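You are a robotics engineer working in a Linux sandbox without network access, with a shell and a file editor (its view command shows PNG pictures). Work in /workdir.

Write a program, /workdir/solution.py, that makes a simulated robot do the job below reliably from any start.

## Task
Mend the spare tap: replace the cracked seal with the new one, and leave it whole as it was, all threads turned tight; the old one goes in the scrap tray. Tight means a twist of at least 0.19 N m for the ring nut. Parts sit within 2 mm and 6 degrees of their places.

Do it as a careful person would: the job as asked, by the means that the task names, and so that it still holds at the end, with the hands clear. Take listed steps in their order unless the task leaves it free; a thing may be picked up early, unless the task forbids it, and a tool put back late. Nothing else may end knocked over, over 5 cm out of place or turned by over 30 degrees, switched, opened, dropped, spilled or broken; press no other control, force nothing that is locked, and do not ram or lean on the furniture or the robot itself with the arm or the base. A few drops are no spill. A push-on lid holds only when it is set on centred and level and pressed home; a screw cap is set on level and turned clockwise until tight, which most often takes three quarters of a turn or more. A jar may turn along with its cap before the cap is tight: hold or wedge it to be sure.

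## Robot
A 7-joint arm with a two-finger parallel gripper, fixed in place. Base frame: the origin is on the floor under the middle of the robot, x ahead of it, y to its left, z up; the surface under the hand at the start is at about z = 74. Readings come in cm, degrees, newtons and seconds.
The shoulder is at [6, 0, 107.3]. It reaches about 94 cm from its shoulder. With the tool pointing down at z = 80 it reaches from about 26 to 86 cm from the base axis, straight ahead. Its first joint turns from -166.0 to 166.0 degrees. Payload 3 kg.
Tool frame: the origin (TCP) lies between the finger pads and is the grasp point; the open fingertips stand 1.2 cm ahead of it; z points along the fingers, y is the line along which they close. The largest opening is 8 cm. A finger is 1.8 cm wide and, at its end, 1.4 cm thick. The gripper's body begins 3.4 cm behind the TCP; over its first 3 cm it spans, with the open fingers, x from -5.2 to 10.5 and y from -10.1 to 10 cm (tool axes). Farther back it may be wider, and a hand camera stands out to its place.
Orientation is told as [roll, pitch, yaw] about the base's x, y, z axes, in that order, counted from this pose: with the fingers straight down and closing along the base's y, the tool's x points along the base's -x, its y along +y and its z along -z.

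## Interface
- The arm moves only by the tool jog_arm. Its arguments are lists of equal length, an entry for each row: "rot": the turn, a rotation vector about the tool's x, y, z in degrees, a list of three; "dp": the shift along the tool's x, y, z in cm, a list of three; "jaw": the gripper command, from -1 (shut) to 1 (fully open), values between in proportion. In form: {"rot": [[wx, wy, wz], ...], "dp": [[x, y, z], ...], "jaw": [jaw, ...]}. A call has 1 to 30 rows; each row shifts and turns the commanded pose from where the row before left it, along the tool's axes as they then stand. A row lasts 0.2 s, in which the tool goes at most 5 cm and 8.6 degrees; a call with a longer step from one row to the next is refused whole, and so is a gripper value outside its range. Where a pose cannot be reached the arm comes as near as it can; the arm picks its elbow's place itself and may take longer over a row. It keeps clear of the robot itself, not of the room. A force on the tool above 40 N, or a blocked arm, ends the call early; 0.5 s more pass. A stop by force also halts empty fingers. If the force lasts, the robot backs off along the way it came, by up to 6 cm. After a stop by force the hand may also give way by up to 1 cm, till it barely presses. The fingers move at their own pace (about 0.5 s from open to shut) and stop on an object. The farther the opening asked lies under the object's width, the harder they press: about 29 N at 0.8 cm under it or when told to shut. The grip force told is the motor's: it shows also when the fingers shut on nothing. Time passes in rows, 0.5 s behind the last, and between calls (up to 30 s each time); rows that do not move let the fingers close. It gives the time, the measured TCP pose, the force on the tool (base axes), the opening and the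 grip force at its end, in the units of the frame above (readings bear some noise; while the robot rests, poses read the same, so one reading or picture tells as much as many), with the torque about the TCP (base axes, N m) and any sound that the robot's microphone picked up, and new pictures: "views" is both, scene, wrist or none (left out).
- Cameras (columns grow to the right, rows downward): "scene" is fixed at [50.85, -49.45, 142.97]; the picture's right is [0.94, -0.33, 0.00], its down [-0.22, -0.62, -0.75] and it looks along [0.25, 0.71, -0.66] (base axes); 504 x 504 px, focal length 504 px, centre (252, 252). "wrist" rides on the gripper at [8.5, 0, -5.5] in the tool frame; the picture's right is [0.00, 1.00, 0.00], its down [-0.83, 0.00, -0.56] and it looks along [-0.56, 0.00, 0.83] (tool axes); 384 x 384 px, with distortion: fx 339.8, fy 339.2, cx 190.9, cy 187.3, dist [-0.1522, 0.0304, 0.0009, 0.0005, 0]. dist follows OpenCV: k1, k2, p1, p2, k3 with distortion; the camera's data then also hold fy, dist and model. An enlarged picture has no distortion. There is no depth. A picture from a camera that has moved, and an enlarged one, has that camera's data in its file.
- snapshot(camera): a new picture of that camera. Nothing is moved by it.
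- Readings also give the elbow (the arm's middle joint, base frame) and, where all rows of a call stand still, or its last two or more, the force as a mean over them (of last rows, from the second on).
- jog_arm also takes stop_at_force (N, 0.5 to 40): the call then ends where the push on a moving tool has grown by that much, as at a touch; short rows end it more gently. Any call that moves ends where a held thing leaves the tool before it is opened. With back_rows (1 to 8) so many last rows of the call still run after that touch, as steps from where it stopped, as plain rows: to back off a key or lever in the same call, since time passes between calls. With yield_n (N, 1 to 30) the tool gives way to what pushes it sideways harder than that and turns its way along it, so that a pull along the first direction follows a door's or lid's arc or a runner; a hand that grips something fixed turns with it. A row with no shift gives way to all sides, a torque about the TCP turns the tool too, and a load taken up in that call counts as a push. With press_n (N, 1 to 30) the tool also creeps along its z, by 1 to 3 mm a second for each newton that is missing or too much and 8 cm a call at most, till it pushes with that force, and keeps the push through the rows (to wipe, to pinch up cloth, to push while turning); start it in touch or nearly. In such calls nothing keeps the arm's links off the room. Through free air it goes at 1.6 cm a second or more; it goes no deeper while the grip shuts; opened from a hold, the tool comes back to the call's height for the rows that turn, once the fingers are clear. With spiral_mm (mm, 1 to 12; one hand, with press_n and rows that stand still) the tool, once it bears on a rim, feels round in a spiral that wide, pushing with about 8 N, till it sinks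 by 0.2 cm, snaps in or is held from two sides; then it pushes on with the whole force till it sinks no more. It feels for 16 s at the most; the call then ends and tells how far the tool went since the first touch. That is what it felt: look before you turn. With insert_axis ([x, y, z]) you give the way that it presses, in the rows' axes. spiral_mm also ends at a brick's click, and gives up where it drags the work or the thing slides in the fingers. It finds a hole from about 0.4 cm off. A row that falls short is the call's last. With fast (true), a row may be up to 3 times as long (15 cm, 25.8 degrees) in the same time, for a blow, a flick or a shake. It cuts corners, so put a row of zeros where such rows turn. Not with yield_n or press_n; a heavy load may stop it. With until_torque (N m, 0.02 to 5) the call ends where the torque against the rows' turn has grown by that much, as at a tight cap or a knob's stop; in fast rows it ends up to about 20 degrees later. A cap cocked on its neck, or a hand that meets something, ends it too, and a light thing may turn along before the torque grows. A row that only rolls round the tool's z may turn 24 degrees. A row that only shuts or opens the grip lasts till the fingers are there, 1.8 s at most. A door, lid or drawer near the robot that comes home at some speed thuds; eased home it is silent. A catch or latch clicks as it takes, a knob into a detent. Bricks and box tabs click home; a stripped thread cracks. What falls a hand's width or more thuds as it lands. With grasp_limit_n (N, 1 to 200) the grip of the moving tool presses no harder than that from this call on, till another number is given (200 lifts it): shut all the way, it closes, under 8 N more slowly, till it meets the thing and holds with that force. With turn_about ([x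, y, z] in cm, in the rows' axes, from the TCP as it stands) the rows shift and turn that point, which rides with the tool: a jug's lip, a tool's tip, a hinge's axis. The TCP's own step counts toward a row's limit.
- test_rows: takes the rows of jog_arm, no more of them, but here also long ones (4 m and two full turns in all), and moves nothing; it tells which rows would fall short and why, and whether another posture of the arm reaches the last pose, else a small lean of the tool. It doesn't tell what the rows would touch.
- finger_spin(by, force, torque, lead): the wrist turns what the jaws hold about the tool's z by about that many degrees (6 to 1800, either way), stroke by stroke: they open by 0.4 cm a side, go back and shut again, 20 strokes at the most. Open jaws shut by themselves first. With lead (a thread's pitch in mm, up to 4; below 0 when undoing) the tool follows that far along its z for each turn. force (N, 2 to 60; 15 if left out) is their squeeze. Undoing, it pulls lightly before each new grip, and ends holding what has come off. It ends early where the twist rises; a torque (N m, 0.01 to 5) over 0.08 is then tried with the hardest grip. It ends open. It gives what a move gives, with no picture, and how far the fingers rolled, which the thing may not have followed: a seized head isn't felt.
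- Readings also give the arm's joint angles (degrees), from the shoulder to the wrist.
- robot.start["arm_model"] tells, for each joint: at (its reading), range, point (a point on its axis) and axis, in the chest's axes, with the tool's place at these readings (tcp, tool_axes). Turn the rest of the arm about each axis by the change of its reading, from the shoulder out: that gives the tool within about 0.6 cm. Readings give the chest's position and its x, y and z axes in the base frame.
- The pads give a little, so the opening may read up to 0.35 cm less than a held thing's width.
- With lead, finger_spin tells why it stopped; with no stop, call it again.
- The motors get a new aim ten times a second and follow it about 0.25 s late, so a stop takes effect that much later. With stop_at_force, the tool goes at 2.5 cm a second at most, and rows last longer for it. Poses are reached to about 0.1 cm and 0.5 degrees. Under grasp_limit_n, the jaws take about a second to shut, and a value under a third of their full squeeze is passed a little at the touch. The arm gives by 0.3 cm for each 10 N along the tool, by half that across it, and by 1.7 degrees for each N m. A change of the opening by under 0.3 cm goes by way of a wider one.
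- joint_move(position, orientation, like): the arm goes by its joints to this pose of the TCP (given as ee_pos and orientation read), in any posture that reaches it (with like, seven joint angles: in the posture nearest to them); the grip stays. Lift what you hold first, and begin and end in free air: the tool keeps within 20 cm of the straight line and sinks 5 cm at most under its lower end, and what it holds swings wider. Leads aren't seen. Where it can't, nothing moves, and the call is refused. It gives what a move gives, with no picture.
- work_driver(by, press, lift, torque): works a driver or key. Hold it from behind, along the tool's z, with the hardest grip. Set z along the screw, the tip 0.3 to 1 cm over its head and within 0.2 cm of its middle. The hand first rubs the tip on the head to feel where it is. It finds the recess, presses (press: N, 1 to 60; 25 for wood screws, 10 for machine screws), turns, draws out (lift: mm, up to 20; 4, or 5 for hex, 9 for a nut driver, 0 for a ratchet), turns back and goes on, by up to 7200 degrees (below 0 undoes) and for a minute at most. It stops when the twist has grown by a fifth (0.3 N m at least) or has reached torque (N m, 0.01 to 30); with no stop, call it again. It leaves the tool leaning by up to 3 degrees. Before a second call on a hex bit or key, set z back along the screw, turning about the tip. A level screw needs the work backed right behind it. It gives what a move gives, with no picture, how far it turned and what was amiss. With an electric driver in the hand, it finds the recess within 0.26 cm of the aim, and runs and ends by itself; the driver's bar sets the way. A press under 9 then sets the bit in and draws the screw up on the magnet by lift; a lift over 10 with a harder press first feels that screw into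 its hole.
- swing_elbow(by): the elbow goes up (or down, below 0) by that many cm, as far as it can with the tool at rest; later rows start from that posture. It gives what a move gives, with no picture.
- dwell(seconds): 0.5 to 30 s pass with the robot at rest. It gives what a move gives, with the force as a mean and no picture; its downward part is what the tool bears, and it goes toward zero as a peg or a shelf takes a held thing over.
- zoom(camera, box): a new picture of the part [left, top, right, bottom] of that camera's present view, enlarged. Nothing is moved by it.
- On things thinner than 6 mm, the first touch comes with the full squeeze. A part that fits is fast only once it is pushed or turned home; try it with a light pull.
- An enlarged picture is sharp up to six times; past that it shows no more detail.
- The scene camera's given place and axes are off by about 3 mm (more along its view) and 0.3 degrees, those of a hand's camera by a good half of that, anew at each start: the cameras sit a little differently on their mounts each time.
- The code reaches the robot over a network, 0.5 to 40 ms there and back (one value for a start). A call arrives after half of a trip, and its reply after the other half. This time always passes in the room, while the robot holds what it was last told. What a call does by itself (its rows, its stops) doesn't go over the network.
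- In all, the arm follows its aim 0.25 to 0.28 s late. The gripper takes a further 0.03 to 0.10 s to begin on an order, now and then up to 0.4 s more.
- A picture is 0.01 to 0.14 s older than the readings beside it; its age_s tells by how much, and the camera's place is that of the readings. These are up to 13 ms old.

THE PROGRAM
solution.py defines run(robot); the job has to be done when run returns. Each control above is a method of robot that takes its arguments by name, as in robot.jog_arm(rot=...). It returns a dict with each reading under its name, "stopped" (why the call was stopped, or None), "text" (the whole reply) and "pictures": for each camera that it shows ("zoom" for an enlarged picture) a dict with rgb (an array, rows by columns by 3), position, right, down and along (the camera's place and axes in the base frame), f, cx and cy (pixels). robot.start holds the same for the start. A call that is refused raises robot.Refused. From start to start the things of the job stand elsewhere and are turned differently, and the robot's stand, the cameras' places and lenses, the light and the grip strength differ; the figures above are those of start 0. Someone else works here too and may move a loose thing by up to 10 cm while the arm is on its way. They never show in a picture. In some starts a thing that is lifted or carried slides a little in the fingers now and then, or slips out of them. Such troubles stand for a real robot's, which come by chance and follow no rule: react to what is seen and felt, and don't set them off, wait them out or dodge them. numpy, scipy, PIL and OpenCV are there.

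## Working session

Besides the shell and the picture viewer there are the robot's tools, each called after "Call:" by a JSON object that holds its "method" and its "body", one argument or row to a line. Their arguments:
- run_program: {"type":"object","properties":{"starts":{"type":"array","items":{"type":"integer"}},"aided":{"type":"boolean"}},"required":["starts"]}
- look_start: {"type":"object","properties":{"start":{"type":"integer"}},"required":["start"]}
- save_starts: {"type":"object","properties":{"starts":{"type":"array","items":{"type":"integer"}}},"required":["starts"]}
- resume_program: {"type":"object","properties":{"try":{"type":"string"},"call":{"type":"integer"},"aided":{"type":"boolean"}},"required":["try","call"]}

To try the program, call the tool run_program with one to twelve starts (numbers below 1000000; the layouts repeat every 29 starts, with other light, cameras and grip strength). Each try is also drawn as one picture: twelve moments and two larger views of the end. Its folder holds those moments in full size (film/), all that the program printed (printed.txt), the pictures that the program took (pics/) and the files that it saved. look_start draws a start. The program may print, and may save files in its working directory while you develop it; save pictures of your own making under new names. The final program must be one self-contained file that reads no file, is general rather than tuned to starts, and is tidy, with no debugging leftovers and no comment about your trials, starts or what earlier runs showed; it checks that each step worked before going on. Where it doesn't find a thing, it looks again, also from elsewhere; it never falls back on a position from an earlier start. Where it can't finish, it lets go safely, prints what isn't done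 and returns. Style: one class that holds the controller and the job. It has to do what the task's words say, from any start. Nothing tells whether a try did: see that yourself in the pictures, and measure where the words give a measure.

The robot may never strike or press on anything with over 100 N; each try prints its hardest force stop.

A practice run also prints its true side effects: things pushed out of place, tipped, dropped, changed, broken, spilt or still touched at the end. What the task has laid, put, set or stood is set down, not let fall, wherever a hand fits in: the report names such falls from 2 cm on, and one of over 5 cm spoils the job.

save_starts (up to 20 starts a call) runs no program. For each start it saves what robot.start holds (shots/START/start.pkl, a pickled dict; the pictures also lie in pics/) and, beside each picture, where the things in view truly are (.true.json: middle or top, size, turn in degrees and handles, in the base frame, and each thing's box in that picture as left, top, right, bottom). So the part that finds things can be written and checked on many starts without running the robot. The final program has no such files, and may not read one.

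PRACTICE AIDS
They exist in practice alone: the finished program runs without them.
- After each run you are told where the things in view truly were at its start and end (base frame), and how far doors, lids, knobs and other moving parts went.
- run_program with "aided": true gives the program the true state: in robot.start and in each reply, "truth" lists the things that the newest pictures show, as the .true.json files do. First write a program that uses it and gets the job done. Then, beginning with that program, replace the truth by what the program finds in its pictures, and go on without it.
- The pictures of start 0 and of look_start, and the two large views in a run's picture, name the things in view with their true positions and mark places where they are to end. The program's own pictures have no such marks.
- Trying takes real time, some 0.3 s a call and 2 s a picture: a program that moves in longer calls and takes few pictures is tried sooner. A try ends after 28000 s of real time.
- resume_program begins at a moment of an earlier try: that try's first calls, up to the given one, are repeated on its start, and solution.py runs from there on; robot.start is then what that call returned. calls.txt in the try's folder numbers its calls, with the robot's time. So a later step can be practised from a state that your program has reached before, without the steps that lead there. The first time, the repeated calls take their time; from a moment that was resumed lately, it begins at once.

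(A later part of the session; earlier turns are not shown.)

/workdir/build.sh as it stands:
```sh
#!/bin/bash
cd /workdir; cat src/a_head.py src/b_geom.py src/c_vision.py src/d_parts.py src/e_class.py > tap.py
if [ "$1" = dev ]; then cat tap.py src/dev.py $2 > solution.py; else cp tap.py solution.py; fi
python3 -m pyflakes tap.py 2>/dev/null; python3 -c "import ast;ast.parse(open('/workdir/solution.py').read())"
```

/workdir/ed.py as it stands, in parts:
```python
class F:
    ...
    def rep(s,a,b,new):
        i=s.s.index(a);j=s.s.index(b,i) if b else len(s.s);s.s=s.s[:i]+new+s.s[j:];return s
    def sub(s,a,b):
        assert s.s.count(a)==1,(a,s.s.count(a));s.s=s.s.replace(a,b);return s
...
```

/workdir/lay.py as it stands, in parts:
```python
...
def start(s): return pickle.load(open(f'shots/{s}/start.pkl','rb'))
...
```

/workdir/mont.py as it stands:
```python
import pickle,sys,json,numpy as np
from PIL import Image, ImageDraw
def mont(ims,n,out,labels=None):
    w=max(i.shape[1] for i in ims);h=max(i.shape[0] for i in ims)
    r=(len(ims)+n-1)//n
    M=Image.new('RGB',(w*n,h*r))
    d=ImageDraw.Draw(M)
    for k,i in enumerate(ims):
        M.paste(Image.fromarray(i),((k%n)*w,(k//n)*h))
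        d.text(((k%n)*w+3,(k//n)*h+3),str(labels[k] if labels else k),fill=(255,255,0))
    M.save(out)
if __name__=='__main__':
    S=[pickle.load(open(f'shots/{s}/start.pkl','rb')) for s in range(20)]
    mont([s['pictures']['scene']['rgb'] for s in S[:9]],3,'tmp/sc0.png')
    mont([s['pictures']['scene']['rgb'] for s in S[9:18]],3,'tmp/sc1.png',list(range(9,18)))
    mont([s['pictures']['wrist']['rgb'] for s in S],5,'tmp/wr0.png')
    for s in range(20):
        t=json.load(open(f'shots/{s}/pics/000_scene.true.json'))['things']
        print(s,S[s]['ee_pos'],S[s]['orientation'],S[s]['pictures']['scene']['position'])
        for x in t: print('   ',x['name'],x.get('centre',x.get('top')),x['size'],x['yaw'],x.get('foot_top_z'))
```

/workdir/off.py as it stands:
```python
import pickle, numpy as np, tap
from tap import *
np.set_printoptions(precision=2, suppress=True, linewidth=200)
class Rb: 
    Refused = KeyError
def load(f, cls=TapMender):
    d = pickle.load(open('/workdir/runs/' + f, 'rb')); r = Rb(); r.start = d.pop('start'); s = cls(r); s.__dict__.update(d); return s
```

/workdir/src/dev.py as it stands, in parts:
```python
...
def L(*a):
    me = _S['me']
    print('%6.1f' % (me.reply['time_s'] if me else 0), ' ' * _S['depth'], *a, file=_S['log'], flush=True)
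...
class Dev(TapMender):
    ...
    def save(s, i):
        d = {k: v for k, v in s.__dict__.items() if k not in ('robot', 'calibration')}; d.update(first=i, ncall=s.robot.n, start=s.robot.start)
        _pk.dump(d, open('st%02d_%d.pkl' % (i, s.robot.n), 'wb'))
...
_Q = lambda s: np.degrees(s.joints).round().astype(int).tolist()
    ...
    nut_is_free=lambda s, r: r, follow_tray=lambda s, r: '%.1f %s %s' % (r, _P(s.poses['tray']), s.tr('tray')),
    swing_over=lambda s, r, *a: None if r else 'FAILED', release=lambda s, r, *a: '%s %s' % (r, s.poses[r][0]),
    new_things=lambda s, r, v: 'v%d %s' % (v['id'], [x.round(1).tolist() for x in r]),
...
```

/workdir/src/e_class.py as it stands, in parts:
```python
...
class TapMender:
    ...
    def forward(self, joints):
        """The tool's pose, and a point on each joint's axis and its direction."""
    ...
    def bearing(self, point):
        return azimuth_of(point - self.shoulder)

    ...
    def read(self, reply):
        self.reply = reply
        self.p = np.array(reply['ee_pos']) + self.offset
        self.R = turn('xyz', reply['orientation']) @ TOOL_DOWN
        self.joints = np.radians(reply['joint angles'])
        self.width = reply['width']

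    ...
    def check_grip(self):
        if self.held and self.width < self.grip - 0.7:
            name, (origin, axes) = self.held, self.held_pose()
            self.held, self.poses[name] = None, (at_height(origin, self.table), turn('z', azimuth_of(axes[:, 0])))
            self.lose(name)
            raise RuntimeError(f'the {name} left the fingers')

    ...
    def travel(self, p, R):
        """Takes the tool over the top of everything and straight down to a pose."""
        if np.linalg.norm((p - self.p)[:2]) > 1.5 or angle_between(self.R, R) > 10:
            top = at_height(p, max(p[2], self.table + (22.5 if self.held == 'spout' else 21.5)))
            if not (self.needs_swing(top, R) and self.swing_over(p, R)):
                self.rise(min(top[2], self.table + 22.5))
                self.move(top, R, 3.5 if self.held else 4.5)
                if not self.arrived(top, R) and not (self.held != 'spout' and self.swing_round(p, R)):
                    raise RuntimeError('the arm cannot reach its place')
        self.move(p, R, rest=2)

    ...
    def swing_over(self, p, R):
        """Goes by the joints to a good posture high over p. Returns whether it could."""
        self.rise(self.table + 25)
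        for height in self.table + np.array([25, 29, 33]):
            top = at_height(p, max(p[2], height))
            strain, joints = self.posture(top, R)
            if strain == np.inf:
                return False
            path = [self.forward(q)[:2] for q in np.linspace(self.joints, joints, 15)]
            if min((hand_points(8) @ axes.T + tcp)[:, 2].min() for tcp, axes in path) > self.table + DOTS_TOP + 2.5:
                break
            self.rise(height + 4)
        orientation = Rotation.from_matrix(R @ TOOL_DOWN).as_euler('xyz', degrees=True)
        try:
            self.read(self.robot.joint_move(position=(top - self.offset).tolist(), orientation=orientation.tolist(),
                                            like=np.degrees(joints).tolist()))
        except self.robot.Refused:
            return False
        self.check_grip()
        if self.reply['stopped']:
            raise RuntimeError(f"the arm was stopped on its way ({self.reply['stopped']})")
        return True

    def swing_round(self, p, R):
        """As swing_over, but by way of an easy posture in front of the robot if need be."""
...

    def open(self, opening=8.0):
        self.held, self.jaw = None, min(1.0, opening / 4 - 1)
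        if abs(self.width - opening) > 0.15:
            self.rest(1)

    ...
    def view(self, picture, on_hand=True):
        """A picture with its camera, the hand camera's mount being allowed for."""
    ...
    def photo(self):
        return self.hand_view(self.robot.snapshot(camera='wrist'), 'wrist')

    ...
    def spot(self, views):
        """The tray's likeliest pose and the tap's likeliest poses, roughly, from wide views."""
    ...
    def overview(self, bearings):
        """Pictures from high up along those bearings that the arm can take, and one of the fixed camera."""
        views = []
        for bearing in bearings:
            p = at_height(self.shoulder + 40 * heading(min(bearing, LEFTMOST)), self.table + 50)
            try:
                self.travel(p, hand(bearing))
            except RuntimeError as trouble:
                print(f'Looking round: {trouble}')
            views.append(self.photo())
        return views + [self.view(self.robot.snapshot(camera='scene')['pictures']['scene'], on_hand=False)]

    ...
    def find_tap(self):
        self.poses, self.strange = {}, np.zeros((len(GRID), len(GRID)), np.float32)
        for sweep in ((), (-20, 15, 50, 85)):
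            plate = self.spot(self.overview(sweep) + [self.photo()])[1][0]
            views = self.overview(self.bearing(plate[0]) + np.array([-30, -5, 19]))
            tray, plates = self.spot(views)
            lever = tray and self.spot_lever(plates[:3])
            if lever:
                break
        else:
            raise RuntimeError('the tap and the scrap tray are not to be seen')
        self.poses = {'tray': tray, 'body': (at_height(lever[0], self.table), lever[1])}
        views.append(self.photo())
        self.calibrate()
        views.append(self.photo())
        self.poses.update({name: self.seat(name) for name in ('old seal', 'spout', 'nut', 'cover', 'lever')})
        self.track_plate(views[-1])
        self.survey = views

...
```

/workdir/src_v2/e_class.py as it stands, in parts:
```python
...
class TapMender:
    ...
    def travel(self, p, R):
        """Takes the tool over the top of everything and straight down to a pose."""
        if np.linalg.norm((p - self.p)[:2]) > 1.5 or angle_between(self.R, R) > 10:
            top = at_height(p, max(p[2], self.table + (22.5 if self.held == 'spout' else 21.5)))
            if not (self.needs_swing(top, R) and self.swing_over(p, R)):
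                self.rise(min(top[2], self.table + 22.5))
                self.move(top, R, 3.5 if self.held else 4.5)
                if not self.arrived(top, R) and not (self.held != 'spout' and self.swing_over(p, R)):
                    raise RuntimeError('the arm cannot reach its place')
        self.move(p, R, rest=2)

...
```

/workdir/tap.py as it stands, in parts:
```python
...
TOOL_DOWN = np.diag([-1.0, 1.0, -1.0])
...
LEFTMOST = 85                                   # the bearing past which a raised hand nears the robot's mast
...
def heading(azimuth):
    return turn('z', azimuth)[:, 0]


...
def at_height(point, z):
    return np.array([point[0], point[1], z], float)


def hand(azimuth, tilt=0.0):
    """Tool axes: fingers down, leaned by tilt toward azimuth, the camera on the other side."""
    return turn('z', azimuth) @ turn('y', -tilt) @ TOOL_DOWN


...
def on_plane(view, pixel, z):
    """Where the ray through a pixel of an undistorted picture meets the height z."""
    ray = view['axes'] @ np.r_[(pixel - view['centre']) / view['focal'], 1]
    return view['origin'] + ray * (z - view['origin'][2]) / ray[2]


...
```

```bash
cd /workdir && head -30 runs/036_start36/log.txt; head -30 runs/036_start36/calls.txt; python3 -c "
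from off import *
import glob
for f in sorted(glob.glob('runs/036_start36/st00*')):
    s=load(f[5:]); print(f, s.p, s.reply['joint angles'], s.reply['elbow'], s.reply['stopped']); print(s.reply['text'][-500:])"; head -3 runs/036_start*/log.txt | grep -B1 FAILED
```

```text
   0.0  swing_over FAILED 
   3.9  swing_over FAILED 
   5.5  swing_over FAILED 
   5.5  swing_over FAILED 
   6.6  swing_over FAILED 
   8.2  swing_over FAILED 
   8.2  swing_over FAILED 
   9.3  swing_over FAILED 
  10.9  swing_over FAILED 
  10.9  swing_over FAILED 
  13.4  swing_over FAILED 
  15.0  swing_over FAILED 
  15.8  clear_hand  
  15.8  swing_over FAILED 
  17.9  swing_over FAILED 
  19.5  swing_over FAILED 
  19.5  swing_over FAILED 
  20.6  swing_over FAILED 
  22.2  swing_over FAILED 
  22.2  swing_over FAILED 
  23.4  swing_over FAILED 
  24.9  swing_over FAILED 
  24.9  swing_over FAILED 
  27.3  swing_over FAILED 
  28.9  swing_over FAILED 
  29.7  clear_hand  
  29.7  swing_over FAILED 
  31.4  swing_over FAILED 
  33.0  swing_over FAILED 
  33.0  swing_over FAILED 
1 0.1 s snapshot
2 0.1 s snapshot
3 3.9 s jog_arm
4 4.7 s jog_arm
5 5.5 s jog_arm
6 5.6 s snapshot
7 6.6 s jog_arm
8 7.4 s jog_arm
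9 8.2 s jog_arm
10 8.3 s snapshot
11 9.3 s jog_arm
12 10.2 s jog_arm
13 10.9 s jog_arm
14 11.0 s snapshot
15 11.0 s snapshot
16 13.4 s jog_arm
17 14.3 s jog_arm
18 15.0 s jog_arm
19 15.8 s jog_arm
20 15.8 s snapshot
21 15.8 s snapshot
22 17.9 s jog_arm
23 18.7 s jog_arm
24 19.5 s jog_arm
25 19.6 s snapshot
26 20.6 s jog_arm
27 21.4 s jog_arm
28 22.2 s jog_arm
29 22.3 s snapshot
30 23.4 s jog_arm
runs/036_start36/st00_0.pkl [-18.43  36.68 112.33] [59.1, -38.3, 53.5, 130.8, 30.8, 76.5, 97.8] [-7.88, -10.02, 135.1] None
time_s: 0.0
ee_pos: [-18.43, 36.68, 112.33]
orientation: [0.0, 0.0, 0.0]
contact_force: [0.2, -0.8, 0.9]
torque: [0.0, -0.02, 0.03]
width: 8.01
grasp_force: 0.0
joint angles: [59.1, -38.3, 53.5, 130.8, 30.8, 76.5, 97.8]
elbow: [-7.88, -10.02, 135.1]
chest position: [0.0, -0.02, 107.29]
chest axes: [[1.0, 0.0, 0.0], [0.0, 1.0, 0.0], [0.0, 0.0, 1.0]]
runs/036_start36/st00_124.pkl [ -6.1   35.79 116.69] [26.0, -70.1, 49.5, 131.5, 47.3, 103.5, 45.8] [-21.88, -6.54, 122.76] None
time_s: 56.9
ee_pos: [-6.03, 35.78, 116.7]
orientation: [-0.1, 0.0, 16.0]
contact_force: [-0.3, 0.9, -0.2]
mean force: [0.39, 0.2, 0.24]
torque: [-0.03, -0.02, 0.04]
width: 8.01
grasp_force: 0.0
joint angles: [26.0, -70.1, 49.5, 131.5, 47.3, 103.5, 45.8]
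elbow: [-21.88, -6.54, 122.76]
joints allow a turn about the tool's z of: [90.0, 0.0]
chest position: [0.0, -0.02, 107.29]
chest axes: [[1.0, 0.0, 0.0], [0.0, 1.0, 0.0], [0.0, 0.0, 1.0]]
runs/036_start36/st00_31.pkl [ -6.1  35.8 116.7] [26.0, -70.1, 49.5, 131.5, 47.3, 103.5, 45.8] [-21.88, -6.54, 122.76] None
time_s: 15.8
ee_pos: [-6.03, 35.78, 116.7]
orientation: [-0.1, 0.0, 16.0]
contact_force: [-0.2, 0.4, 0.7]
mean force: [-0.11, -0.07, -0.06]
torque: [0.0, 0.0, 0.01]
width: 8.01
grasp_force: 0.0
joint angles: [26.0, -70.1, 49.5, 131.5, 47.3, 103.5, 45.8]
elbow: [-21.88, -6.54, 122.76]
joints allow a turn about the tool's z of: [90.0, 0.0]
chest position: [0.0, -0.02, 107.29]
chest axes: [[1.0, 0.0, 0.0], [0.0, 1.0, 0.0], [0.0, 0.0, 1.0]]
runs/036_start36/st00_62.pkl [ -6.1   35.79 116.69] [26.0, -70.1, 49.5, 131.5, 47.3, 103.5, 45.8] [-21.88, -6.54, 122.76] None
time_s: 29.7
ee_pos: [-6.03, 35.78, 116.7]
orientation: [-0.1, 0.0, 16.0]
contact_force: [-0.5, -0.2, -0.5]
mean force: [-0.24, -0.13, -0.26]
torque: [-0.01, 0.03, -0.01]
width: 8.01
grasp_force: 0.0
joint angles: [26.0, -70.1, 49.5, 131.5, 47.3, 103.5, 45.8]
elbow: [-21.88, -6.54, 122.76]
joints allow a turn about the tool's z of: [90.0, 0.0]
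chest position: [0.0, -0.02, 107.29]
chest axes: [[1.0, 0.0, 0.0], [0.0, 1.0, 0.0], [0.0, 0.0, 1.0]]
runs/036_start36/st00_93.pkl [ -6.1   35.79 116.69] [26.0, -70.1, 49.5, 131.5, 47.3, 103.5, 45.8] [-21.88, -6.54, 122.76] None
time_s: 43.1
ee_pos: [-6.03, 35.78, 116.7]
orientation: [-0.1, 0.0, 16.0]
contact_force: [0.3, -0.4, -0.4]
mean force: [-0.09, 0.3, 0.04]
torque: [0.02, 0.01, 0.04]
width: 8.01
grasp_force: 0.1
joint angles: [26.0, -70.1, 49.5, 131.5, 47.3, 103.5, 45.8]
elbow: [-21.88, -6.54, 122.76]
joints allow a turn about the tool's z of: [90.0, 0.0]
chest position: [0.0, -0.02, 107.29]
chest axes: [[1.0, 0.0, 0.0], [0.0, 1.0, 0.0], [0.0, 0.0, 1.0]]
==> runs/036_start36/log.txt <==
   0.0  swing_over FAILED 
   3.9  swing_over FAILED 
   5.5  swing_over FAILED 
```

View /workdir/runs/036_start36/film.png

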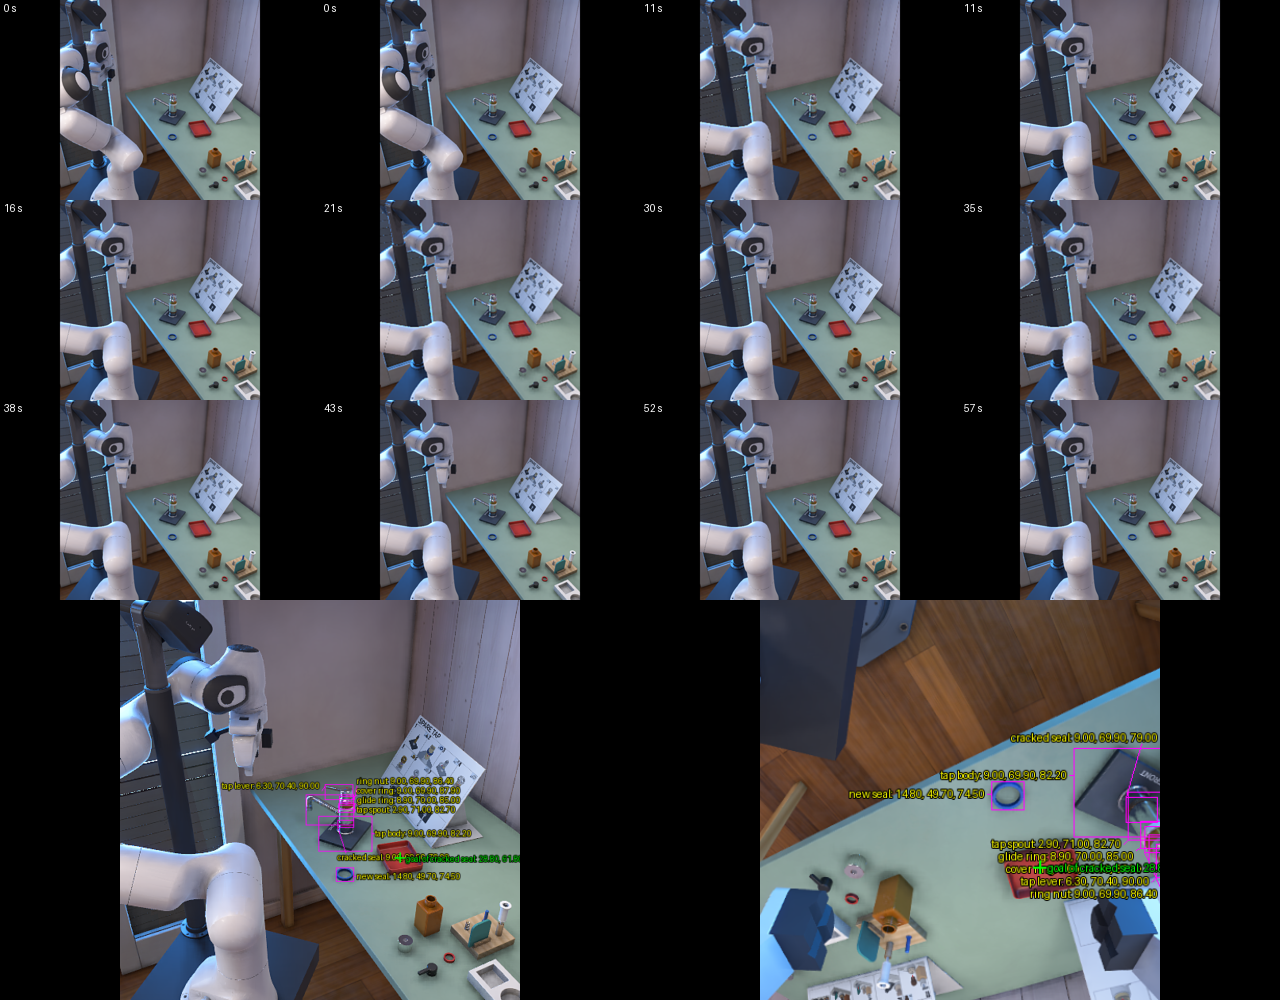

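Call:
{"method": "save_starts", "body": {
  "starts": [36,65,94,123,152,181,210,239,268,297,326,355,384,413,442,471,500,529,558,587]
}}

```text
shots/36: start.pkl, pics/000_scene.true.json, pics/000_wrist.true.json
shots/65: start.pkl, pics/000_scene.true.json, pics/000_wrist.true.json
shots/94: start.pkl, pics/000_scene.true.json, pics/000_wrist.true.json
shots/123: start.pkl, pics/000_scene.true.json, pics/000_wrist.true.json
shots/152: start.pkl, pics/000_scene.true.json, pics/000_wrist.true.json
shots/181: start.pkl, pics/000_scene.true.json, pics/000_wrist.true.json
shots/210: start.pkl, pics/000_scene.true.json, pics/000_wrist.true.json
shots/239: start.pkl, pics/000_scene.true.json, pics/000_wrist.true.json
shots/268: start.pkl, pics/000_scene.true.json, pics/000_wrist.true.json
shots/297: start.pkl, pics/000_scene.true.json, pics/000_wrist.true.json
shots/326: start.pkl, pics/000_scene.true.json, pics/000_wrist.true.json
shots/355: start.pkl, pics/000_scene.true.json, pics/000_wrist.true.json
shots/384: start.pkl, pics/000_scene.true.json, pics/000_wrist.true.json
shots/413: start.pkl, pics/000_scene.true.json, pics/000_wrist.true.json
shots/442: start.pkl, pics/000_scene.true.json, pics/000_wrist.true.json
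shots/471: start.pkl, pics/000_scene.true.json, pics/000_wrist.true.json
shots/500: start.pkl, pics/000_scene.true.json, pics/000_wrist.true.json
shots/529: start.pkl, pics/000_scene.true.json, pics/000_wrist.true.json
shots/558: start.pkl, pics/000_scene.true.json, pics/000_wrist.true.json
shots/587: start.pkl, pics/000_scene.true.json, pics/000_wrist.true.json
```

Call:
{"method": "save_starts", "body": {
  "starts": [40,69,98,127,156,185,214,243,272,301,57,86,115,144,173,202,231,260,289,318]
}}

```text
shots/40: start.pkl, pics/000_scene.true.json, pics/000_wrist.true.json
shots/69: start.pkl, pics/000_scene.true.json, pics/000_wrist.true.json
shots/98: start.pkl, pics/000_scene.true.json, pics/000_wrist.true.json
shots/127: start.pkl, pics/000_scene.true.json, pics/000_wrist.true.json
shots/156: start.pkl, pics/000_scene.true.json, pics/000_wrist.true.json
shots/185: start.pkl, pics/000_scene.true.json, pics/000_wrist.true.json
shots/214: start.pkl, pics/000_scene.true.json, pics/000_wrist.true.json
shots/243: start.pkl, pics/000_scene.true.json, pics/000_wrist.true.json
shots/272: start.pkl, pics/000_scene.true.json, pics/000_wrist.true.json
shots/301: start.pkl, pics/000_scene.true.json, pics/000_wrist.true.json
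shots/57: start.pkl, pics/000_scene.true.json, pics/000_wrist.true.json
shots/86: start.pkl, pics/000_scene.true.json, pics/000_wrist.true.json
shots/115: start.pkl, pics/000_scene.true.json, pics/000_wrist.true.json
shots/144: start.pkl, pics/000_scene.true.json, pics/000_wrist.true.json
shots/173: start.pkl, pics/000_scene.true.json, pics/000_wrist.true.json
shots/202: start.pkl, pics/000_scene.true.json, pics/000_wrist.true.json
shots/231: start.pkl, pics/000_scene.true.json, pics/000_wrist.true.json
shots/260: start.pkl, pics/000_scene.true.json, pics/000_wrist.true.json
shots/289: start.pkl, pics/000_scene.true.json, pics/000_wrist.true.json
shots/318: start.pkl, pics/000_scene.true.json, pics/000_wrist.true.json
```

```bash
cd /workdir && python3 - <<'E'
import pickle,json,numpy as np,cv2
from mont import mont
ims=[];L=[]
for s in [7,36, 65, 94, 123, 152, 181, 210, 239, 268, 297, 326, 355, 384, 413, 442, 471, 500, 529, 558, 587,11,40, 69, 98, 127, 156, 185, 214, 243, 272, 301, 28,57, 86, 115, 144, 173, 202, 231, 260, 289, 318]:
    S=pickle.load(open(f'shots/{s}/start.pkl','rb'))
    p=S['ee_pos']
    print(s,np.round(p),round(np.degrees(np.arctan2(p[1],p[0]-6))),np.round(S['joint angles']),np.round(S['elbow']),np.round(S['pictures']['scene']['position']))
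    if len(ims)<20: ims.append(cv2.resize(S['pictures']['scene']['rgb'],(270,270),interpolation=cv2.INTER_AREA));L.append(s)
mont(ims,5,'tmp/a.png',L)
E
```

```text
7 [-10.  48. 114.] 108 [ 75. -12.  30. 120.   7.  71. 103.] [  2.   1. 140.] [ 25.   2. 148.]
36 [-18.  37. 112.] 124 [ 59. -38.  54. 131.  31.  76.  98.] [ -8. -10. 135.] [ 48. -72. 182.]
65 [-11.  47. 113.] 110 [ 62. -14.  44. 121.  10.  69. 102.] [  0.   1. 139.] [ 40. -12. 114.]
94 [-12.  47. 105.] 112 [ 66.  -9.  44. 129.   8.  58. 106.] [  1.   3. 139.] [ 29.   3. 150.]
123 [ 30.  47. 112.] 64 [ 62.  -5.   2. 117.   0.  68.  63.] [  8.   5. 140.] [ 18. -15. 120.]
152 [-16.  47. 111.] 114 [ 84.  -7.  30. 120.   4.  67. 112.] [  2.   3. 140.] [ 24. -21. 179.]
181 [ -6.  42. 109.] 106 [ 74. -24.  29. 138.  13.  64.  96.] [  1.  -5. 139.] [ 33.   5. 150.]
210 [ 17.  42. 105.] 76 [ 74. -18.   1. 141.   0.  57.  75.] [  5.  -1. 140.] [ 34.  -8. 127.]
239 [ -9.  43. 106.] 110 [ 78. -17.  31. 136.  10.  58. 102.] [  1.  -1. 140.] [ 22. -37. 157.]
268 [-18.  37. 110.] 123 [ 55. -41.  57. 133.  35.  75.  95.] [-10. -10. 134.] [ 29. -35. 170.]
297 [-22.  51. 113.] 119 [126.   5.  -8. 105.   1.  71. 118.] [  0.   9. 138.] [ 27. -11. 135.]
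326 [ 39.  29. 107.] 42 [ 42. -19.   0. 138.   0.  60.  42.] [  4.  -1. 140.] [ 36. -27. 122.]
355 [ 10.  43. 114.] 85 [ 71. -24.  13. 133.   5.  70.  80.] [  3.  -5. 139.] [ 27.   1. 144.]
384 [ 33.  35. 114.] 52 [ 51. -20.   1. 129.   0.  71.  52.] [  4.  -2. 140.] [ 47. -19. 115.]
413 [ -9.  46. 109.] 108 [ 60. -16.  45. 128.  13.  64.  98.] [ -1.   0. 139.] [  9. -34. 160.]
442 [  9.  40. 107.] 86 [ 72. -26.  13. 144.   7.  61.  81.] [  2.  -6. 139.] [ 27. -13. 115.]
471 [ -7.  50. 114.] 105 [ 56. -11.  46. 116.   8.  72.  99.] [  1.   3. 139.] [ 35.   5. 146.]
500 [ -2.  51. 110.] 99 [ 24. -19.  69. 121.  19.  67.  85.] [ -4.   4. 138.] [ 41.  -7. 122.]
529 [-14.  46. 114.] 114 [ 85. -11.  27. 120.   5.  70. 109.] [  2.   1. 140.] [ 34.  -0. 145.]
558 [  3.  55. 109.] 93 [ 92.   0.   1. 115.   0.  65.  93.] [  5.   8. 139.] [ 20.   3. 148.]
587 [ 24.  46. 109.] 68 [ 67. -10.   1. 128.   0.  62.  68.] [  7.   2. 140.] [ 46. -45. 119.]
11 [-14.  47. 108.] 113 [ 82.  -9.  29. 126.   5.  62. 109.] [  2.   3. 139.] [ 79. -28. 154.]
40 [ 11.  50. 112.] 85 [ 72. -10.  12. 122.   2.  68.  83.] [  5.   3. 140.] [ 43.  -2. 142.]
69 [  7.  48. 106.] 89 [ 64. -12.  24. 133.   6.  58.  84.] [  3.   2. 140.] [ 89. -11. 158.]
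98 [ -9.  48. 110.] 107 [ 59. -14.  45. 125.  11.  65.  99.] [ -0.   1. 139.] [ 75. -29. 152.]
127 [  2.  42. 108.] 96 [ 61. -27.  32. 141.  15.  63.  83.] [ -1.  -5. 139.] [ 70. -65. 176.]
156 [-20.  37. 107.] 125 [ 57. -36.  60. 134.  33.  69.  98.] [ -8.  -9. 135.] [ 77.   9. 144.]
185 [ 33.  38. 112.] 54 [ 53. -15.   1. 128.   0.  67.  54.] [  5.  -0. 140.] [ 63.   3. 136.]
214 [ 34.  35. 109.] 51 [ 51. -18.   0. 136.   0.  62.  51.] [  5.  -2. 140.] [ 72.  15. 143.]
243 [ 38.  30. 106.] 43 [ 42. -18.   1. 139.   0.  59.  43.] [  4.  -1. 140.] [-64.  38. 160.]
272 [ 18.  42. 112.] 74 [ 73. -22.   1. 134.   0.  68.  74.] [  5.  -4. 140.] [ 58.   6. 143.]
301 [ 43.  22. 107.] 31 [ 29. -20.   2. 140.   1.  60.  31.] [  3.  -1. 140.] [117. -52. 171.]
28 [ -6.  49. 114.] 104 [ 48. -17.  51. 120.  14.  72.  93.] [ -2.   1. 139.] [ 52. -22. 111.]
57 [ -5.  46. 111.] 103 [ 52. -22.  46. 128.  16.  68.  90.] [ -3.  -1. 138.] [ 54. -22. 109.]
86 [ 33.  35. 113.] 52 [ 52. -20.   1. 131.   0.  68.  52.] [  4.  -2. 140.] [ 66.  -4. 136.]
115 [ 35.  33. 108.] 49 [ 48. -18.   0. 137.   0.  61.  48.] [  4.  -2. 140.] [ 77. -10. 112.]
144 [ 10.  53. 110.] 85 [ 78.  -4.   8. 118.   0.  66.  85.] [  6.   6. 139.] [ 45. -28. 172.]
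173 [ 38.  30. 107.] 43 [ 42. -18.   1. 139.   0.  60.  43.] [  4.  -2. 140.] [ 57. -22. 114.]
202 [  0.  43. 105.] 98 [ 54. -24.  42. 141.  18.  58.  84.] [ -3.  -2. 139.] [ 54. -30. 172.]
231 [ 31.  37. 114.] 56 [ 54. -20.   1. 129.   0.  70.  55.] [  4.  -2. 140.] [ 35. -69. 186.]
260 [-15.  44. 109.] 116 [112. -11.   4. 128.   1.  64. 116.] [  5.   2. 140.] [ 55. -18. 138.]
289 [ -3.  50. 110.] 100 [ 56. -11.  41. 124.   8.  64.  93.] [  2.   3. 140.] [ 47. -77. 175.]
318 [ 20.  42. 113.] 72 [ 71. -21.   0. 131.   0.  70.  72.] [  5.  -3. 140.] [ 65. -82. 155.]
```

View /workdir/tmp/a.png

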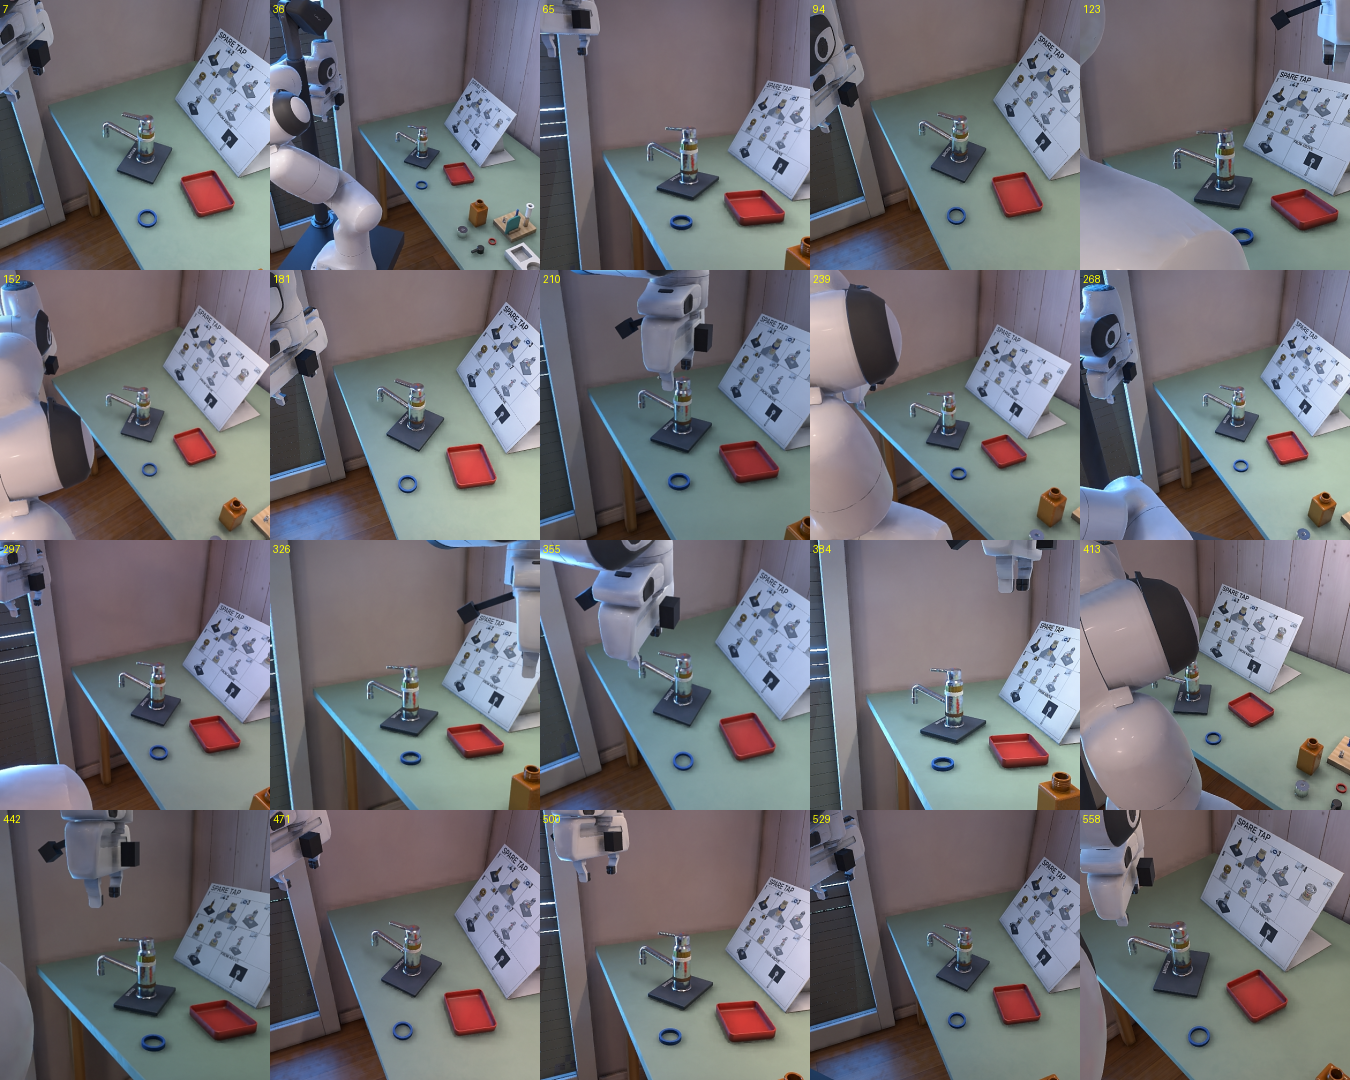

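```bash
cd /workdir && cat > tmp/t.py <<'E'
from off import *
s = load('035_start36/st00_0.pkl')
st = s.robot.start
v=s.view(st['pictures']['scene'],on_hand=False); print(v['dist'])
for z in (70,74,78): print(z,on_plane(v,np.array([97,414.]),z))
for q in ([59,-38,54,131,31,76,98],[59,-38,54,45,31,150,98],[59,-38,54,60,31,150,98],[30,-20,0,30,0,150,0],[30,-25,0,120,0,80,0]):
    p,R,pts,_=s.forward(np.radians(q)); print(q,p,pts[3],pts[5],R[:,2])
E
python3 -c "exec(open('tmp/t.py').read())"
cat > tmp/x.py <<'E'
def run(robot):
    s = Dev(robot)
    q0 = np.degrees(s.joints)
    a = q0.copy(); a[3] = 50; a[5] = 150
    for goal in (a, [30,-20,0,30,0,150,0], [30,-25,0,120,0,80,0]):
        start = np.degrees(s.joints)
        for q in np.linspace(start, goal, 5)[1:]:
            p, R = s.forward(np.radians(q))[:2]
            o = Rotation.from_matrix(R @ TOOL_DOWN).as_euler('xyz', degrees=True)
            try:
                s.read(robot.joint_move(position=p.tolist(), orientation=o.tolist(), like=list(q)))
                print('ok', q.round(), np.round(s.reply['joint angles']), s.p, s.reply['stopped'])
            except robot.Refused as e:
                print('refused', q.round(), e)
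E
./build.sh dev tmp/x.py
```

```text
[0. 0. 0. 0. 0.]
70 [-18.38  18.94  70.  ]
74 [-16.    15.68  74.  ]
78 [-13.62  12.43  78.  ]
[59, -38, 54, 131, 31, 76, 98] [-18.66  36.68 111.96] [ -7.77  -9.99 135.17] [-17.4   28.01 132.69] [-0. -0. -1.]
[59, -38, 54, 45, 31, 150, 98] [-29.75  -0.44 148.64] [ -7.77  -9.99 135.17] [-27.93 -10.06 168.89] [ 0.22  0.17 -0.96]
[59, -38, 54, 60, 31, 150, 98] [-28.88   4.89 144.58] [ -7.77  -9.99 135.17] [-29.38  -0.2  166.49] [ 0.28 -0.07 -0.96]
[30, -20, 0, 30, 0, 150, 0] [ 15.37   5.39 162.61] [  3.35  -1.55 139.8 ] [  2.08  -2.29 179.06] [ 0.3   0.17 -0.94]
[30, -25, 0, 120, 0, 80, 0] [ 43.81  21.81 124.43] [  0.91  -2.96 139.41] [ 34.66  16.52 144.29] [ 0.08  0.04 -1.  ]
```

Call:
{"method": "run_program", "body": {
  "starts": [36],
  "aided": true
}}

```text
start 36: the program ran to its end; ended at 13 s after 12 calls; force stops 0; side effects: none; picture: runs/039_start36/film.png
truly, at the start (base frame, cm): tap body middle [9.0, 69.9, 82.2], turned -100.0 degrees; new seal middle [14.8, 49.7, 74.5], turned 22.0 degrees; tap spout middle [2.9, 71.0, 82.7], turned -100.0 degrees; glide ring middle [8.9, 70.0, 85.0], turned -100.0 degrees; cover ring middle [9.0, 69.9, 87.9], turned -100.0 degrees; tap lever middle [6.3, 70.4, 90.0], turned -100.0 degrees; ring nut middle [9.0, 69.9, 86.4], turned -100.0 degrees; cracked seal middle [9.0, 69.9, 79.0], turned -100.0 degrees; scrap top [28.8, 61.8, 74.4], turned -57.0 degrees
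truly, at the end (base frame, cm): tap body middle [9.0, 69.9, 82.2], turned -100.0 degrees; new seal middle [14.8, 49.7, 74.5], turned 22.0 degrees; tap spout middle [2.9, 71.0, 82.7], turned -100.0 degrees; glide ring middle [8.9, 70.0, 85.0], turned -100.0 degrees; cover ring middle [9.0, 69.9, 87.9], turned -100.0 degrees; tap lever middle [6.3, 70.4, 90.0], turned -100.0 degrees; ring nut middle [9.0, 69.9, 86.4], turned -100.0 degrees; cracked seal middle [9.0, 69.9, 79.0], turned -100.0 degrees; scrap top [28.8, 61.8, 74.4], turned -57.0 degrees
refused [ 59. -38.  54. 111.  31.  95.  98.] it found no way there; nothing moved
refused [ 59. -38.  54.  90.  31. 113.  98.] it found no way there; nothing moved
ok [ 59. -38.  54.  70.  31. 132.  98.] [ 58. -39.  53.  70.  32. 132.  97.] [-31.98  13.36 142.67] None
ok [ 59. -38.  54.  50.  31. 150.  98.] [ 59. -39.  52.  50.  32. 150.  97.] [-29.37   1.38 147.51] None
ok [ 52. -34.  39.  45.  24. 150.  73.] [ 52. -34.  39.  46.  24. 150.  74.] [-18.97   9.73 154.24] None
refused [ 44. -29.  26.  40.  16. 150.  49.] it found no way there; nothing moved
refused [ 37. -25.  13.  35.   8. 150.  24.] it found no way there; nothing moved
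ok [ 30. -20.   0.  30.   0. 150.   0.] [ 32. -20.  -0.  30.  -1. 150.   1.] [ 15.37   5.42 162.62] None
ok [ 31. -21.  -0.  52.  -1. 133.   1.] [ 31. -21.  -0.  52.  -0. 133.   1.] [ 26.13  11.85 159.41] None
ok [ 31. -22.  -0.  75.  -0. 115.   0.] [ 30. -23.   0.  75.  -0. 115.   0.] [ 35.36  17.22 151.25] None
ok [ 30. -24.  -0.  97.  -0.  98.   0.] [ 30. -24.   0.  97.   0.  98.   0.] [ 41.63  20.73 139.11] None
ok [ 30. -25.   0. 120.   0.  80.   0.] [ 29. -25.   1. 120.   0.  80.  -0.] [ 43.76  21.81 124.4 ] None
```

```bash
cd /workdir && cat > tmp/e.py <<'E'
from ed import F
f = F('e_class.py')
f.rep('''        orientation = Rotation.from_matrix(R @ TOOL_DOWN)''', '''    def open(self, opening=8.0):''', '''        return self.swing(top, R, joints)

    def swing(self, p, R, joints):
        orientation = Rotation.from_matrix(R @ TOOL_DOWN).as_euler('xyz', degrees=True)
        try:
            self.read(self.robot.joint_move(position=(p - self.offset).tolist(), orientation=orientation.tolist(),
                                            like=np.degrees(joints).tolist()))
        except self.robot.Refused:
            return False
        self.check_grip()
        if self.reply['stopped']:
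            raise RuntimeError(f"the arm was stopped on its way ({self.reply['stopped']})")
        return True

    def clear_mast(self):
        """Brings the arm to the front of the robot. If the forearm is behind the robot's own mast, it is
        stood upright to get past; the postures on that way that are refused are left out."""
        front = np.radians([min(self.bearing(self.p), 60), -25, 0, 120, 0, 80, 0])
        if self.bearing(self.p) < LEFTMOST or self.swing(*self.forward(front)[:2], front):
            return
        raised = self.joints.copy()
        raised[[3, 5]] = np.radians([50, 150])
        for goal in (raised, np.radians([30, -20, 0, 30, 0, 150, 0]), front):
            for joints in np.linspace(self.joints, goal, 4)[1:]:
                self.swing(*self.forward(joints)[:2], joints)

''')
f.sub("not (self.held != 'spout' and self.swing_round(p, R))", "not (self.held != 'spout' and self.swing_over(p, R))")
f.sub('''        for sweep in ((), (-20, 15, 50, 85)):
            plate = self.spot(self.overview(sweep) + [self.photo()])[1][0]
''', '''        first = self.photo()
        self.clear_mast()
        for sweep in ((), (-20, 15, 50, 85)):
            plate = self.spot(self.overview(sweep) + [first, self.photo()])[1][0]
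''')
f.rep('''            p = at_height(self.shoulder + 40 * heading(min(bearing, LEFTMOST))''', '''            views.append(self.photo())
        return views +''', '''            self.travel(at_height(self.shoulder + 40 * heading(min(bearing, LEFTMOST)), self.table + 50), hand(bearing))
''')
f.sub('"""Pictures from high up along those bearings that the arm can take, and one of the fixed camera."""', '"""Pictures from high up along some bearings, and one of the fixed camera."""')
f.save()
f = F('dev.py')
f.sub("swing_over=lambda s, r, *a: None if r else 'FAILED',", "swing_over=lambda s, r, *a: None if r else 'FAILED', swing=lambda s, r, p, R, q: None if r else 'REFUSED %s' % np.degrees(q).round(), clear_mast=lambda s, r: '%s %s' % (s.p, _Q(s)),").save()
E
PYTHONPATH=.:$PYTHONPATH python3 tmp/e.py; echo "LAST=1" > tmp/x.py; ./build.sh dev tmp/x.py
```

```text
(no output)
```

Call:
{"method": "run_program", "body": {
  "starts": [36,156,268,297,260,500],
  "aided": true
}}

```text
start 36: the program ran to its end; ended at 65 s after 45 calls; force stops 0; side effects: none; picture: runs/040_start36/film.png
truly, at the start (base frame, cm): tap body middle [9.0, 69.9, 82.2], turned -100.0 degrees; new seal middle [14.8, 49.7, 74.5], turned 22.0 degrees; tap spout middle [2.9, 71.0, 82.7], turned -100.0 degrees; glide ring middle [8.9, 70.0, 85.0], turned -100.0 degrees; cover ring middle [9.0, 69.9, 87.9], turned -100.0 degrees; tap lever middle [6.3, 70.4, 90.0], turned -100.0 degrees; ring nut middle [9.0, 69.9, 86.4], turned -100.0 degrees; cracked seal middle [9.0, 69.9, 79.0], turned -100.0 degrees; scrap top [28.8, 61.8, 74.4], turned -57.0 degrees
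truly, at the end (base frame, cm): tap body middle [9.0, 69.9, 82.2], turned -100.0 degrees; new seal middle [14.8, 49.7, 74.5], turned 22.0 degrees; tap spout middle [2.9, 71.0, 82.7], turned -100.0 degrees; glide ring middle [8.9, 70.0, 85.0], turned -100.0 degrees; cover ring middle [9.0, 69.9, 87.9], turned -100.0 degrees; tap lever middle [6.3, 70.4, 90.0], turned -100.0 degrees; ring nut middle [9.0, 69.9, 86.4], turned -100.0 degrees; cracked seal middle [9.0, 69.9, 79.0], turned -100.0 degrees; scrap top [28.8, 61.8, 74.4], turned -57.0 degrees; scrap tray middle [28.8, 61.8, 75.2], turned -57.0 degrees; leaflet middle [32.1, 93.4, 87.3], turned -53.0 degrees
The tap is whole again with its new seal, and the old seal lies in the tray.

start 156: the program ran to its end; ended at 65 s after 45 calls; force stops 0; side effects: none; picture: runs/040_start156/film.png
truly, at the start (base frame, cm): tap body middle [16.8, 66.2, 82.2], turned -104.0 degrees; new seal middle [28.7, 51.5, 74.5], turned 141.0 degrees; tap spout middle [10.7, 67.6, 82.7], turned -104.0 degrees; glide ring middle [16.7, 66.2, 85.0], turned -104.0 degrees; cover ring middle [16.7, 66.2, 87.9], turned -104.0 degrees; tap lever middle [14.0, 66.8, 90.0], turned -104.0 degrees; ring nut middle [16.7, 66.2, 86.4], turned -104.0 degrees; cracked seal middle [16.7, 66.2, 79.0], turned -104.0 degrees; scrap top [41.1, 60.5, 74.4], turned -34.0 degrees
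truly, at the end (base frame, cm): tap body middle [16.8, 66.2, 82.2], turned -104.0 degrees; new seal middle [28.7, 51.5, 74.5], turned 141.0 degrees; tap spout middle [10.7, 67.6, 82.7], turned -104.0 degrees; glide ring middle [16.7, 66.2, 85.0], turned -104.0 degrees; cover ring middle [16.7, 66.2, 87.9], turned -104.0 degrees; tap lever middle [14.0, 66.8, 90.0], turned -104.0 degrees; ring nut middle [16.7, 66.2, 86.4], turned -104.0 degrees; cracked seal middle [16.7, 66.2, 79.0], turned -104.0 degrees; scrap top [41.1, 60.5, 74.4], turned -34.0 degrees; scrap tray middle [41.1, 60.5, 75.2], turned -34.0 degrees; leaflet middle [48.8, 86.3, 87.3], turned -31.0 degrees
The tap is whole again with its new seal, and the old seal lies in the tray.

start 268: the program ran to its end; ended at 67 s after 45 calls; force stops 0; side effects: none; picture: runs/040_start268/film.png
truly, at the start (base frame, cm): tap body middle [9.0, 69.9, 82.2], turned -100.0 degrees; new seal middle [14.8, 49.7, 74.5], turned 22.0 degrees; tap spout middle [2.9, 71.0, 82.7], turned -100.0 degrees; glide ring middle [8.9, 70.0, 85.0], turned -100.0 degrees; cover ring middle [9.0, 69.9, 87.9], turned -100.0 degrees; tap lever middle [6.3, 70.4, 90.0], turned -100.0 degrees; ring nut middle [9.0, 69.9, 86.4], turned -100.0 degrees; cracked seal middle [9.0, 69.9, 79.0], turned -100.0 degrees; scrap top [28.8, 61.8, 74.4], turned -57.0 degrees
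truly, at the end (base frame, cm): tap body middle [9.0, 69.9, 82.2], turned -100.0 degrees; new seal middle [14.8, 49.7, 74.5], turned 22.0 degrees; tap spout middle [2.9, 71.0, 82.7], turned -100.0 degrees; glide ring middle [8.9, 70.0, 85.0], turned -100.0 degrees; cover ring middle [9.0, 69.9, 87.9], turned -100.0 degrees; tap lever middle [6.3, 70.4, 90.0], turned -100.0 degrees; ring nut middle [9.0, 69.9, 86.4], turned -100.0 degrees; cracked seal middle [9.0, 69.9, 79.0], turned -100.0 degrees; scrap top [28.8, 61.8, 74.4], turned -57.0 degrees; scrap tray middle [28.8, 61.8, 75.2], turned -57.0 degrees; leaflet middle [32.1, 93.4, 87.3], turned -53.0 degrees
The tap is whole again with its new seal, and the old seal lies in the tray.

start 297: the program ran to its end; ended at 55 s after 36 calls; force stops 0; side effects: none; picture: runs/040_start297/film.png
truly, at the start (base frame, cm): tap body middle [9.0, 69.9, 82.2], turned -100.0 degrees; new seal middle [14.8, 49.7, 74.5], turned 22.0 degrees; tap spout middle [2.9, 71.0, 82.7], turned -100.0 degrees; glide ring middle [8.9, 70.0, 85.0], turned -100.0 degrees; cover ring middle [9.0, 69.9, 87.9], turned -100.0 degrees; tap lever middle [6.2, 70.4, 90.0], turned -100.0 degrees; ring nut middle [9.0, 69.9, 86.4], turned -100.0 degrees; cracked seal middle [9.0, 69.9, 79.0], turned -100.0 degrees; scrap top [28.8, 61.8, 74.4], turned -57.0 degrees
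truly, at the end (base frame, cm): tap body middle [9.0, 69.9, 82.2], turned -100.0 degrees; new seal middle [14.8, 49.7, 74.5], turned 22.0 degrees; tap spout middle [2.9, 71.0, 82.7], turned -100.0 degrees; glide ring middle [8.9, 70.0, 85.0], turned -100.0 degrees; cover ring middle [9.0, 69.9, 87.9], turned -100.0 degrees; tap lever middle [6.2, 70.4, 90.0], turned -100.0 degrees; ring nut middle [9.0, 69.9, 86.4], turned -100.0 degrees; cracked seal middle [9.0, 69.9, 79.0], turned -100.0 degrees; scrap top [28.8, 61.8, 74.4], turned -57.0 degrees; scrap tray middle [28.8, 61.8, 75.2], turned -57.0 degrees; leaflet middle [32.1, 93.4, 87.3], turned -53.0 degrees
The tap is whole again with its new seal, and the old seal lies in the tray.

start 260: the program ran to its end; ended at 56 s after 36 calls; force stops 0; side effects: none; picture: runs/040_start260/film.png
truly, at the start (base frame, cm): tap body middle [23.6, 66.7, 82.2], turned -64.0 degrees; new seal middle [46.0, 72.1, 74.5], turned -27.0 degrees; tap spout middle [18.0, 64.0, 82.7], turned -64.0 degrees; glide ring middle [23.5, 66.7, 85.0], turned -64.0 degrees; cover ring middle [23.6, 66.7, 87.9], turned -64.0 degrees; tap lever middle [21.1, 65.5, 90.0], turned -64.0 degrees; ring nut middle [23.6, 66.7, 86.4], turned -64.0 degrees; cracked seal middle [23.6, 66.7, 79.0], turned -64.0 degrees; scrap top [42.2, 56.0, 74.4], turned -64.0 degrees
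truly, at the end (base frame, cm): tap body middle [23.6, 66.7, 82.2], turned -64.0 degrees; new seal middle [46.0, 72.1, 74.5], turned -27.0 degrees; tap spout middle [18.0, 64.0, 82.7], turned -64.0 degrees; glide ring middle [23.5, 66.7, 85.0], turned -64.0 degrees; cover ring middle [23.6, 66.7, 87.9], turned -64.0 degrees; tap lever middle [21.1, 65.5, 90.0], turned -64.0 degrees; ring nut middle [23.6, 66.7, 86.4], turned -64.0 degrees; cracked seal middle [23.6, 66.7, 79.0], turned -64.0 degrees; scrap top [42.2, 56.0, 74.4], turned -64.0 degrees; scrap tray middle [42.2, 56.0, 75.2], turned -64.0 degrees; leaflet middle [55.5, 93.1, 87.3], turned -48.0 degrees
The tap is whole again with its new seal, and the old seal lies in the tray.

start 500: the program ran to its end; ended at 56 s after 36 calls; force stops 0; side effects: none; picture: runs/040_start500/film.png
truly, at the start (base frame, cm): tap body middle [9.0, 69.9, 82.2], turned -100.0 degrees; new seal middle [14.8, 49.7, 74.5], turned 22.0 degrees; tap spout middle [2.9, 71.0, 82.7], turned -100.0 degrees; glide ring middle [8.9, 70.0, 85.0], turned -100.0 degrees; cover ring middle [9.0, 69.9, 87.9], turned -100.0 degrees; tap lever middle [6.2, 70.4, 90.0], turned -100.0 degrees; ring nut middle [9.0, 69.9, 86.4], turned -100.0 degrees; cracked seal middle [9.0, 69.9, 79.0], turned -100.0 degrees; scrap top [28.8, 61.8, 74.4], turned -57.0 degrees
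truly, at the end (base frame, cm): tap body middle [9.0, 69.9, 82.2], turned -100.0 degrees; new seal middle [14.8, 49.7, 74.5], turned 22.0 degrees; tap spout middle [2.9, 71.0, 82.7], turned -100.0 degrees; glide ring middle [8.9, 70.0, 85.0], turned -100.0 degrees; cover ring middle [9.0, 69.9, 87.9], turned -100.0 degrees; tap lever middle [6.2, 70.4, 90.0], turned -100.0 degrees; ring nut middle [9.0, 69.9, 86.4], turned -100.0 degrees; cracked seal middle [9.0, 69.9, 79.0], turned -100.0 degrees; scrap top [28.8, 61.8, 74.4], turned -57.0 degrees; scrap tray middle [28.8, 61.8, 75.2], turned -57.0 degrees; leaflet middle [32.1, 93.4, 87.3], turned -53.0 degrees
The tap is whole again with its new seal, and the old seal lies in the tray.
```

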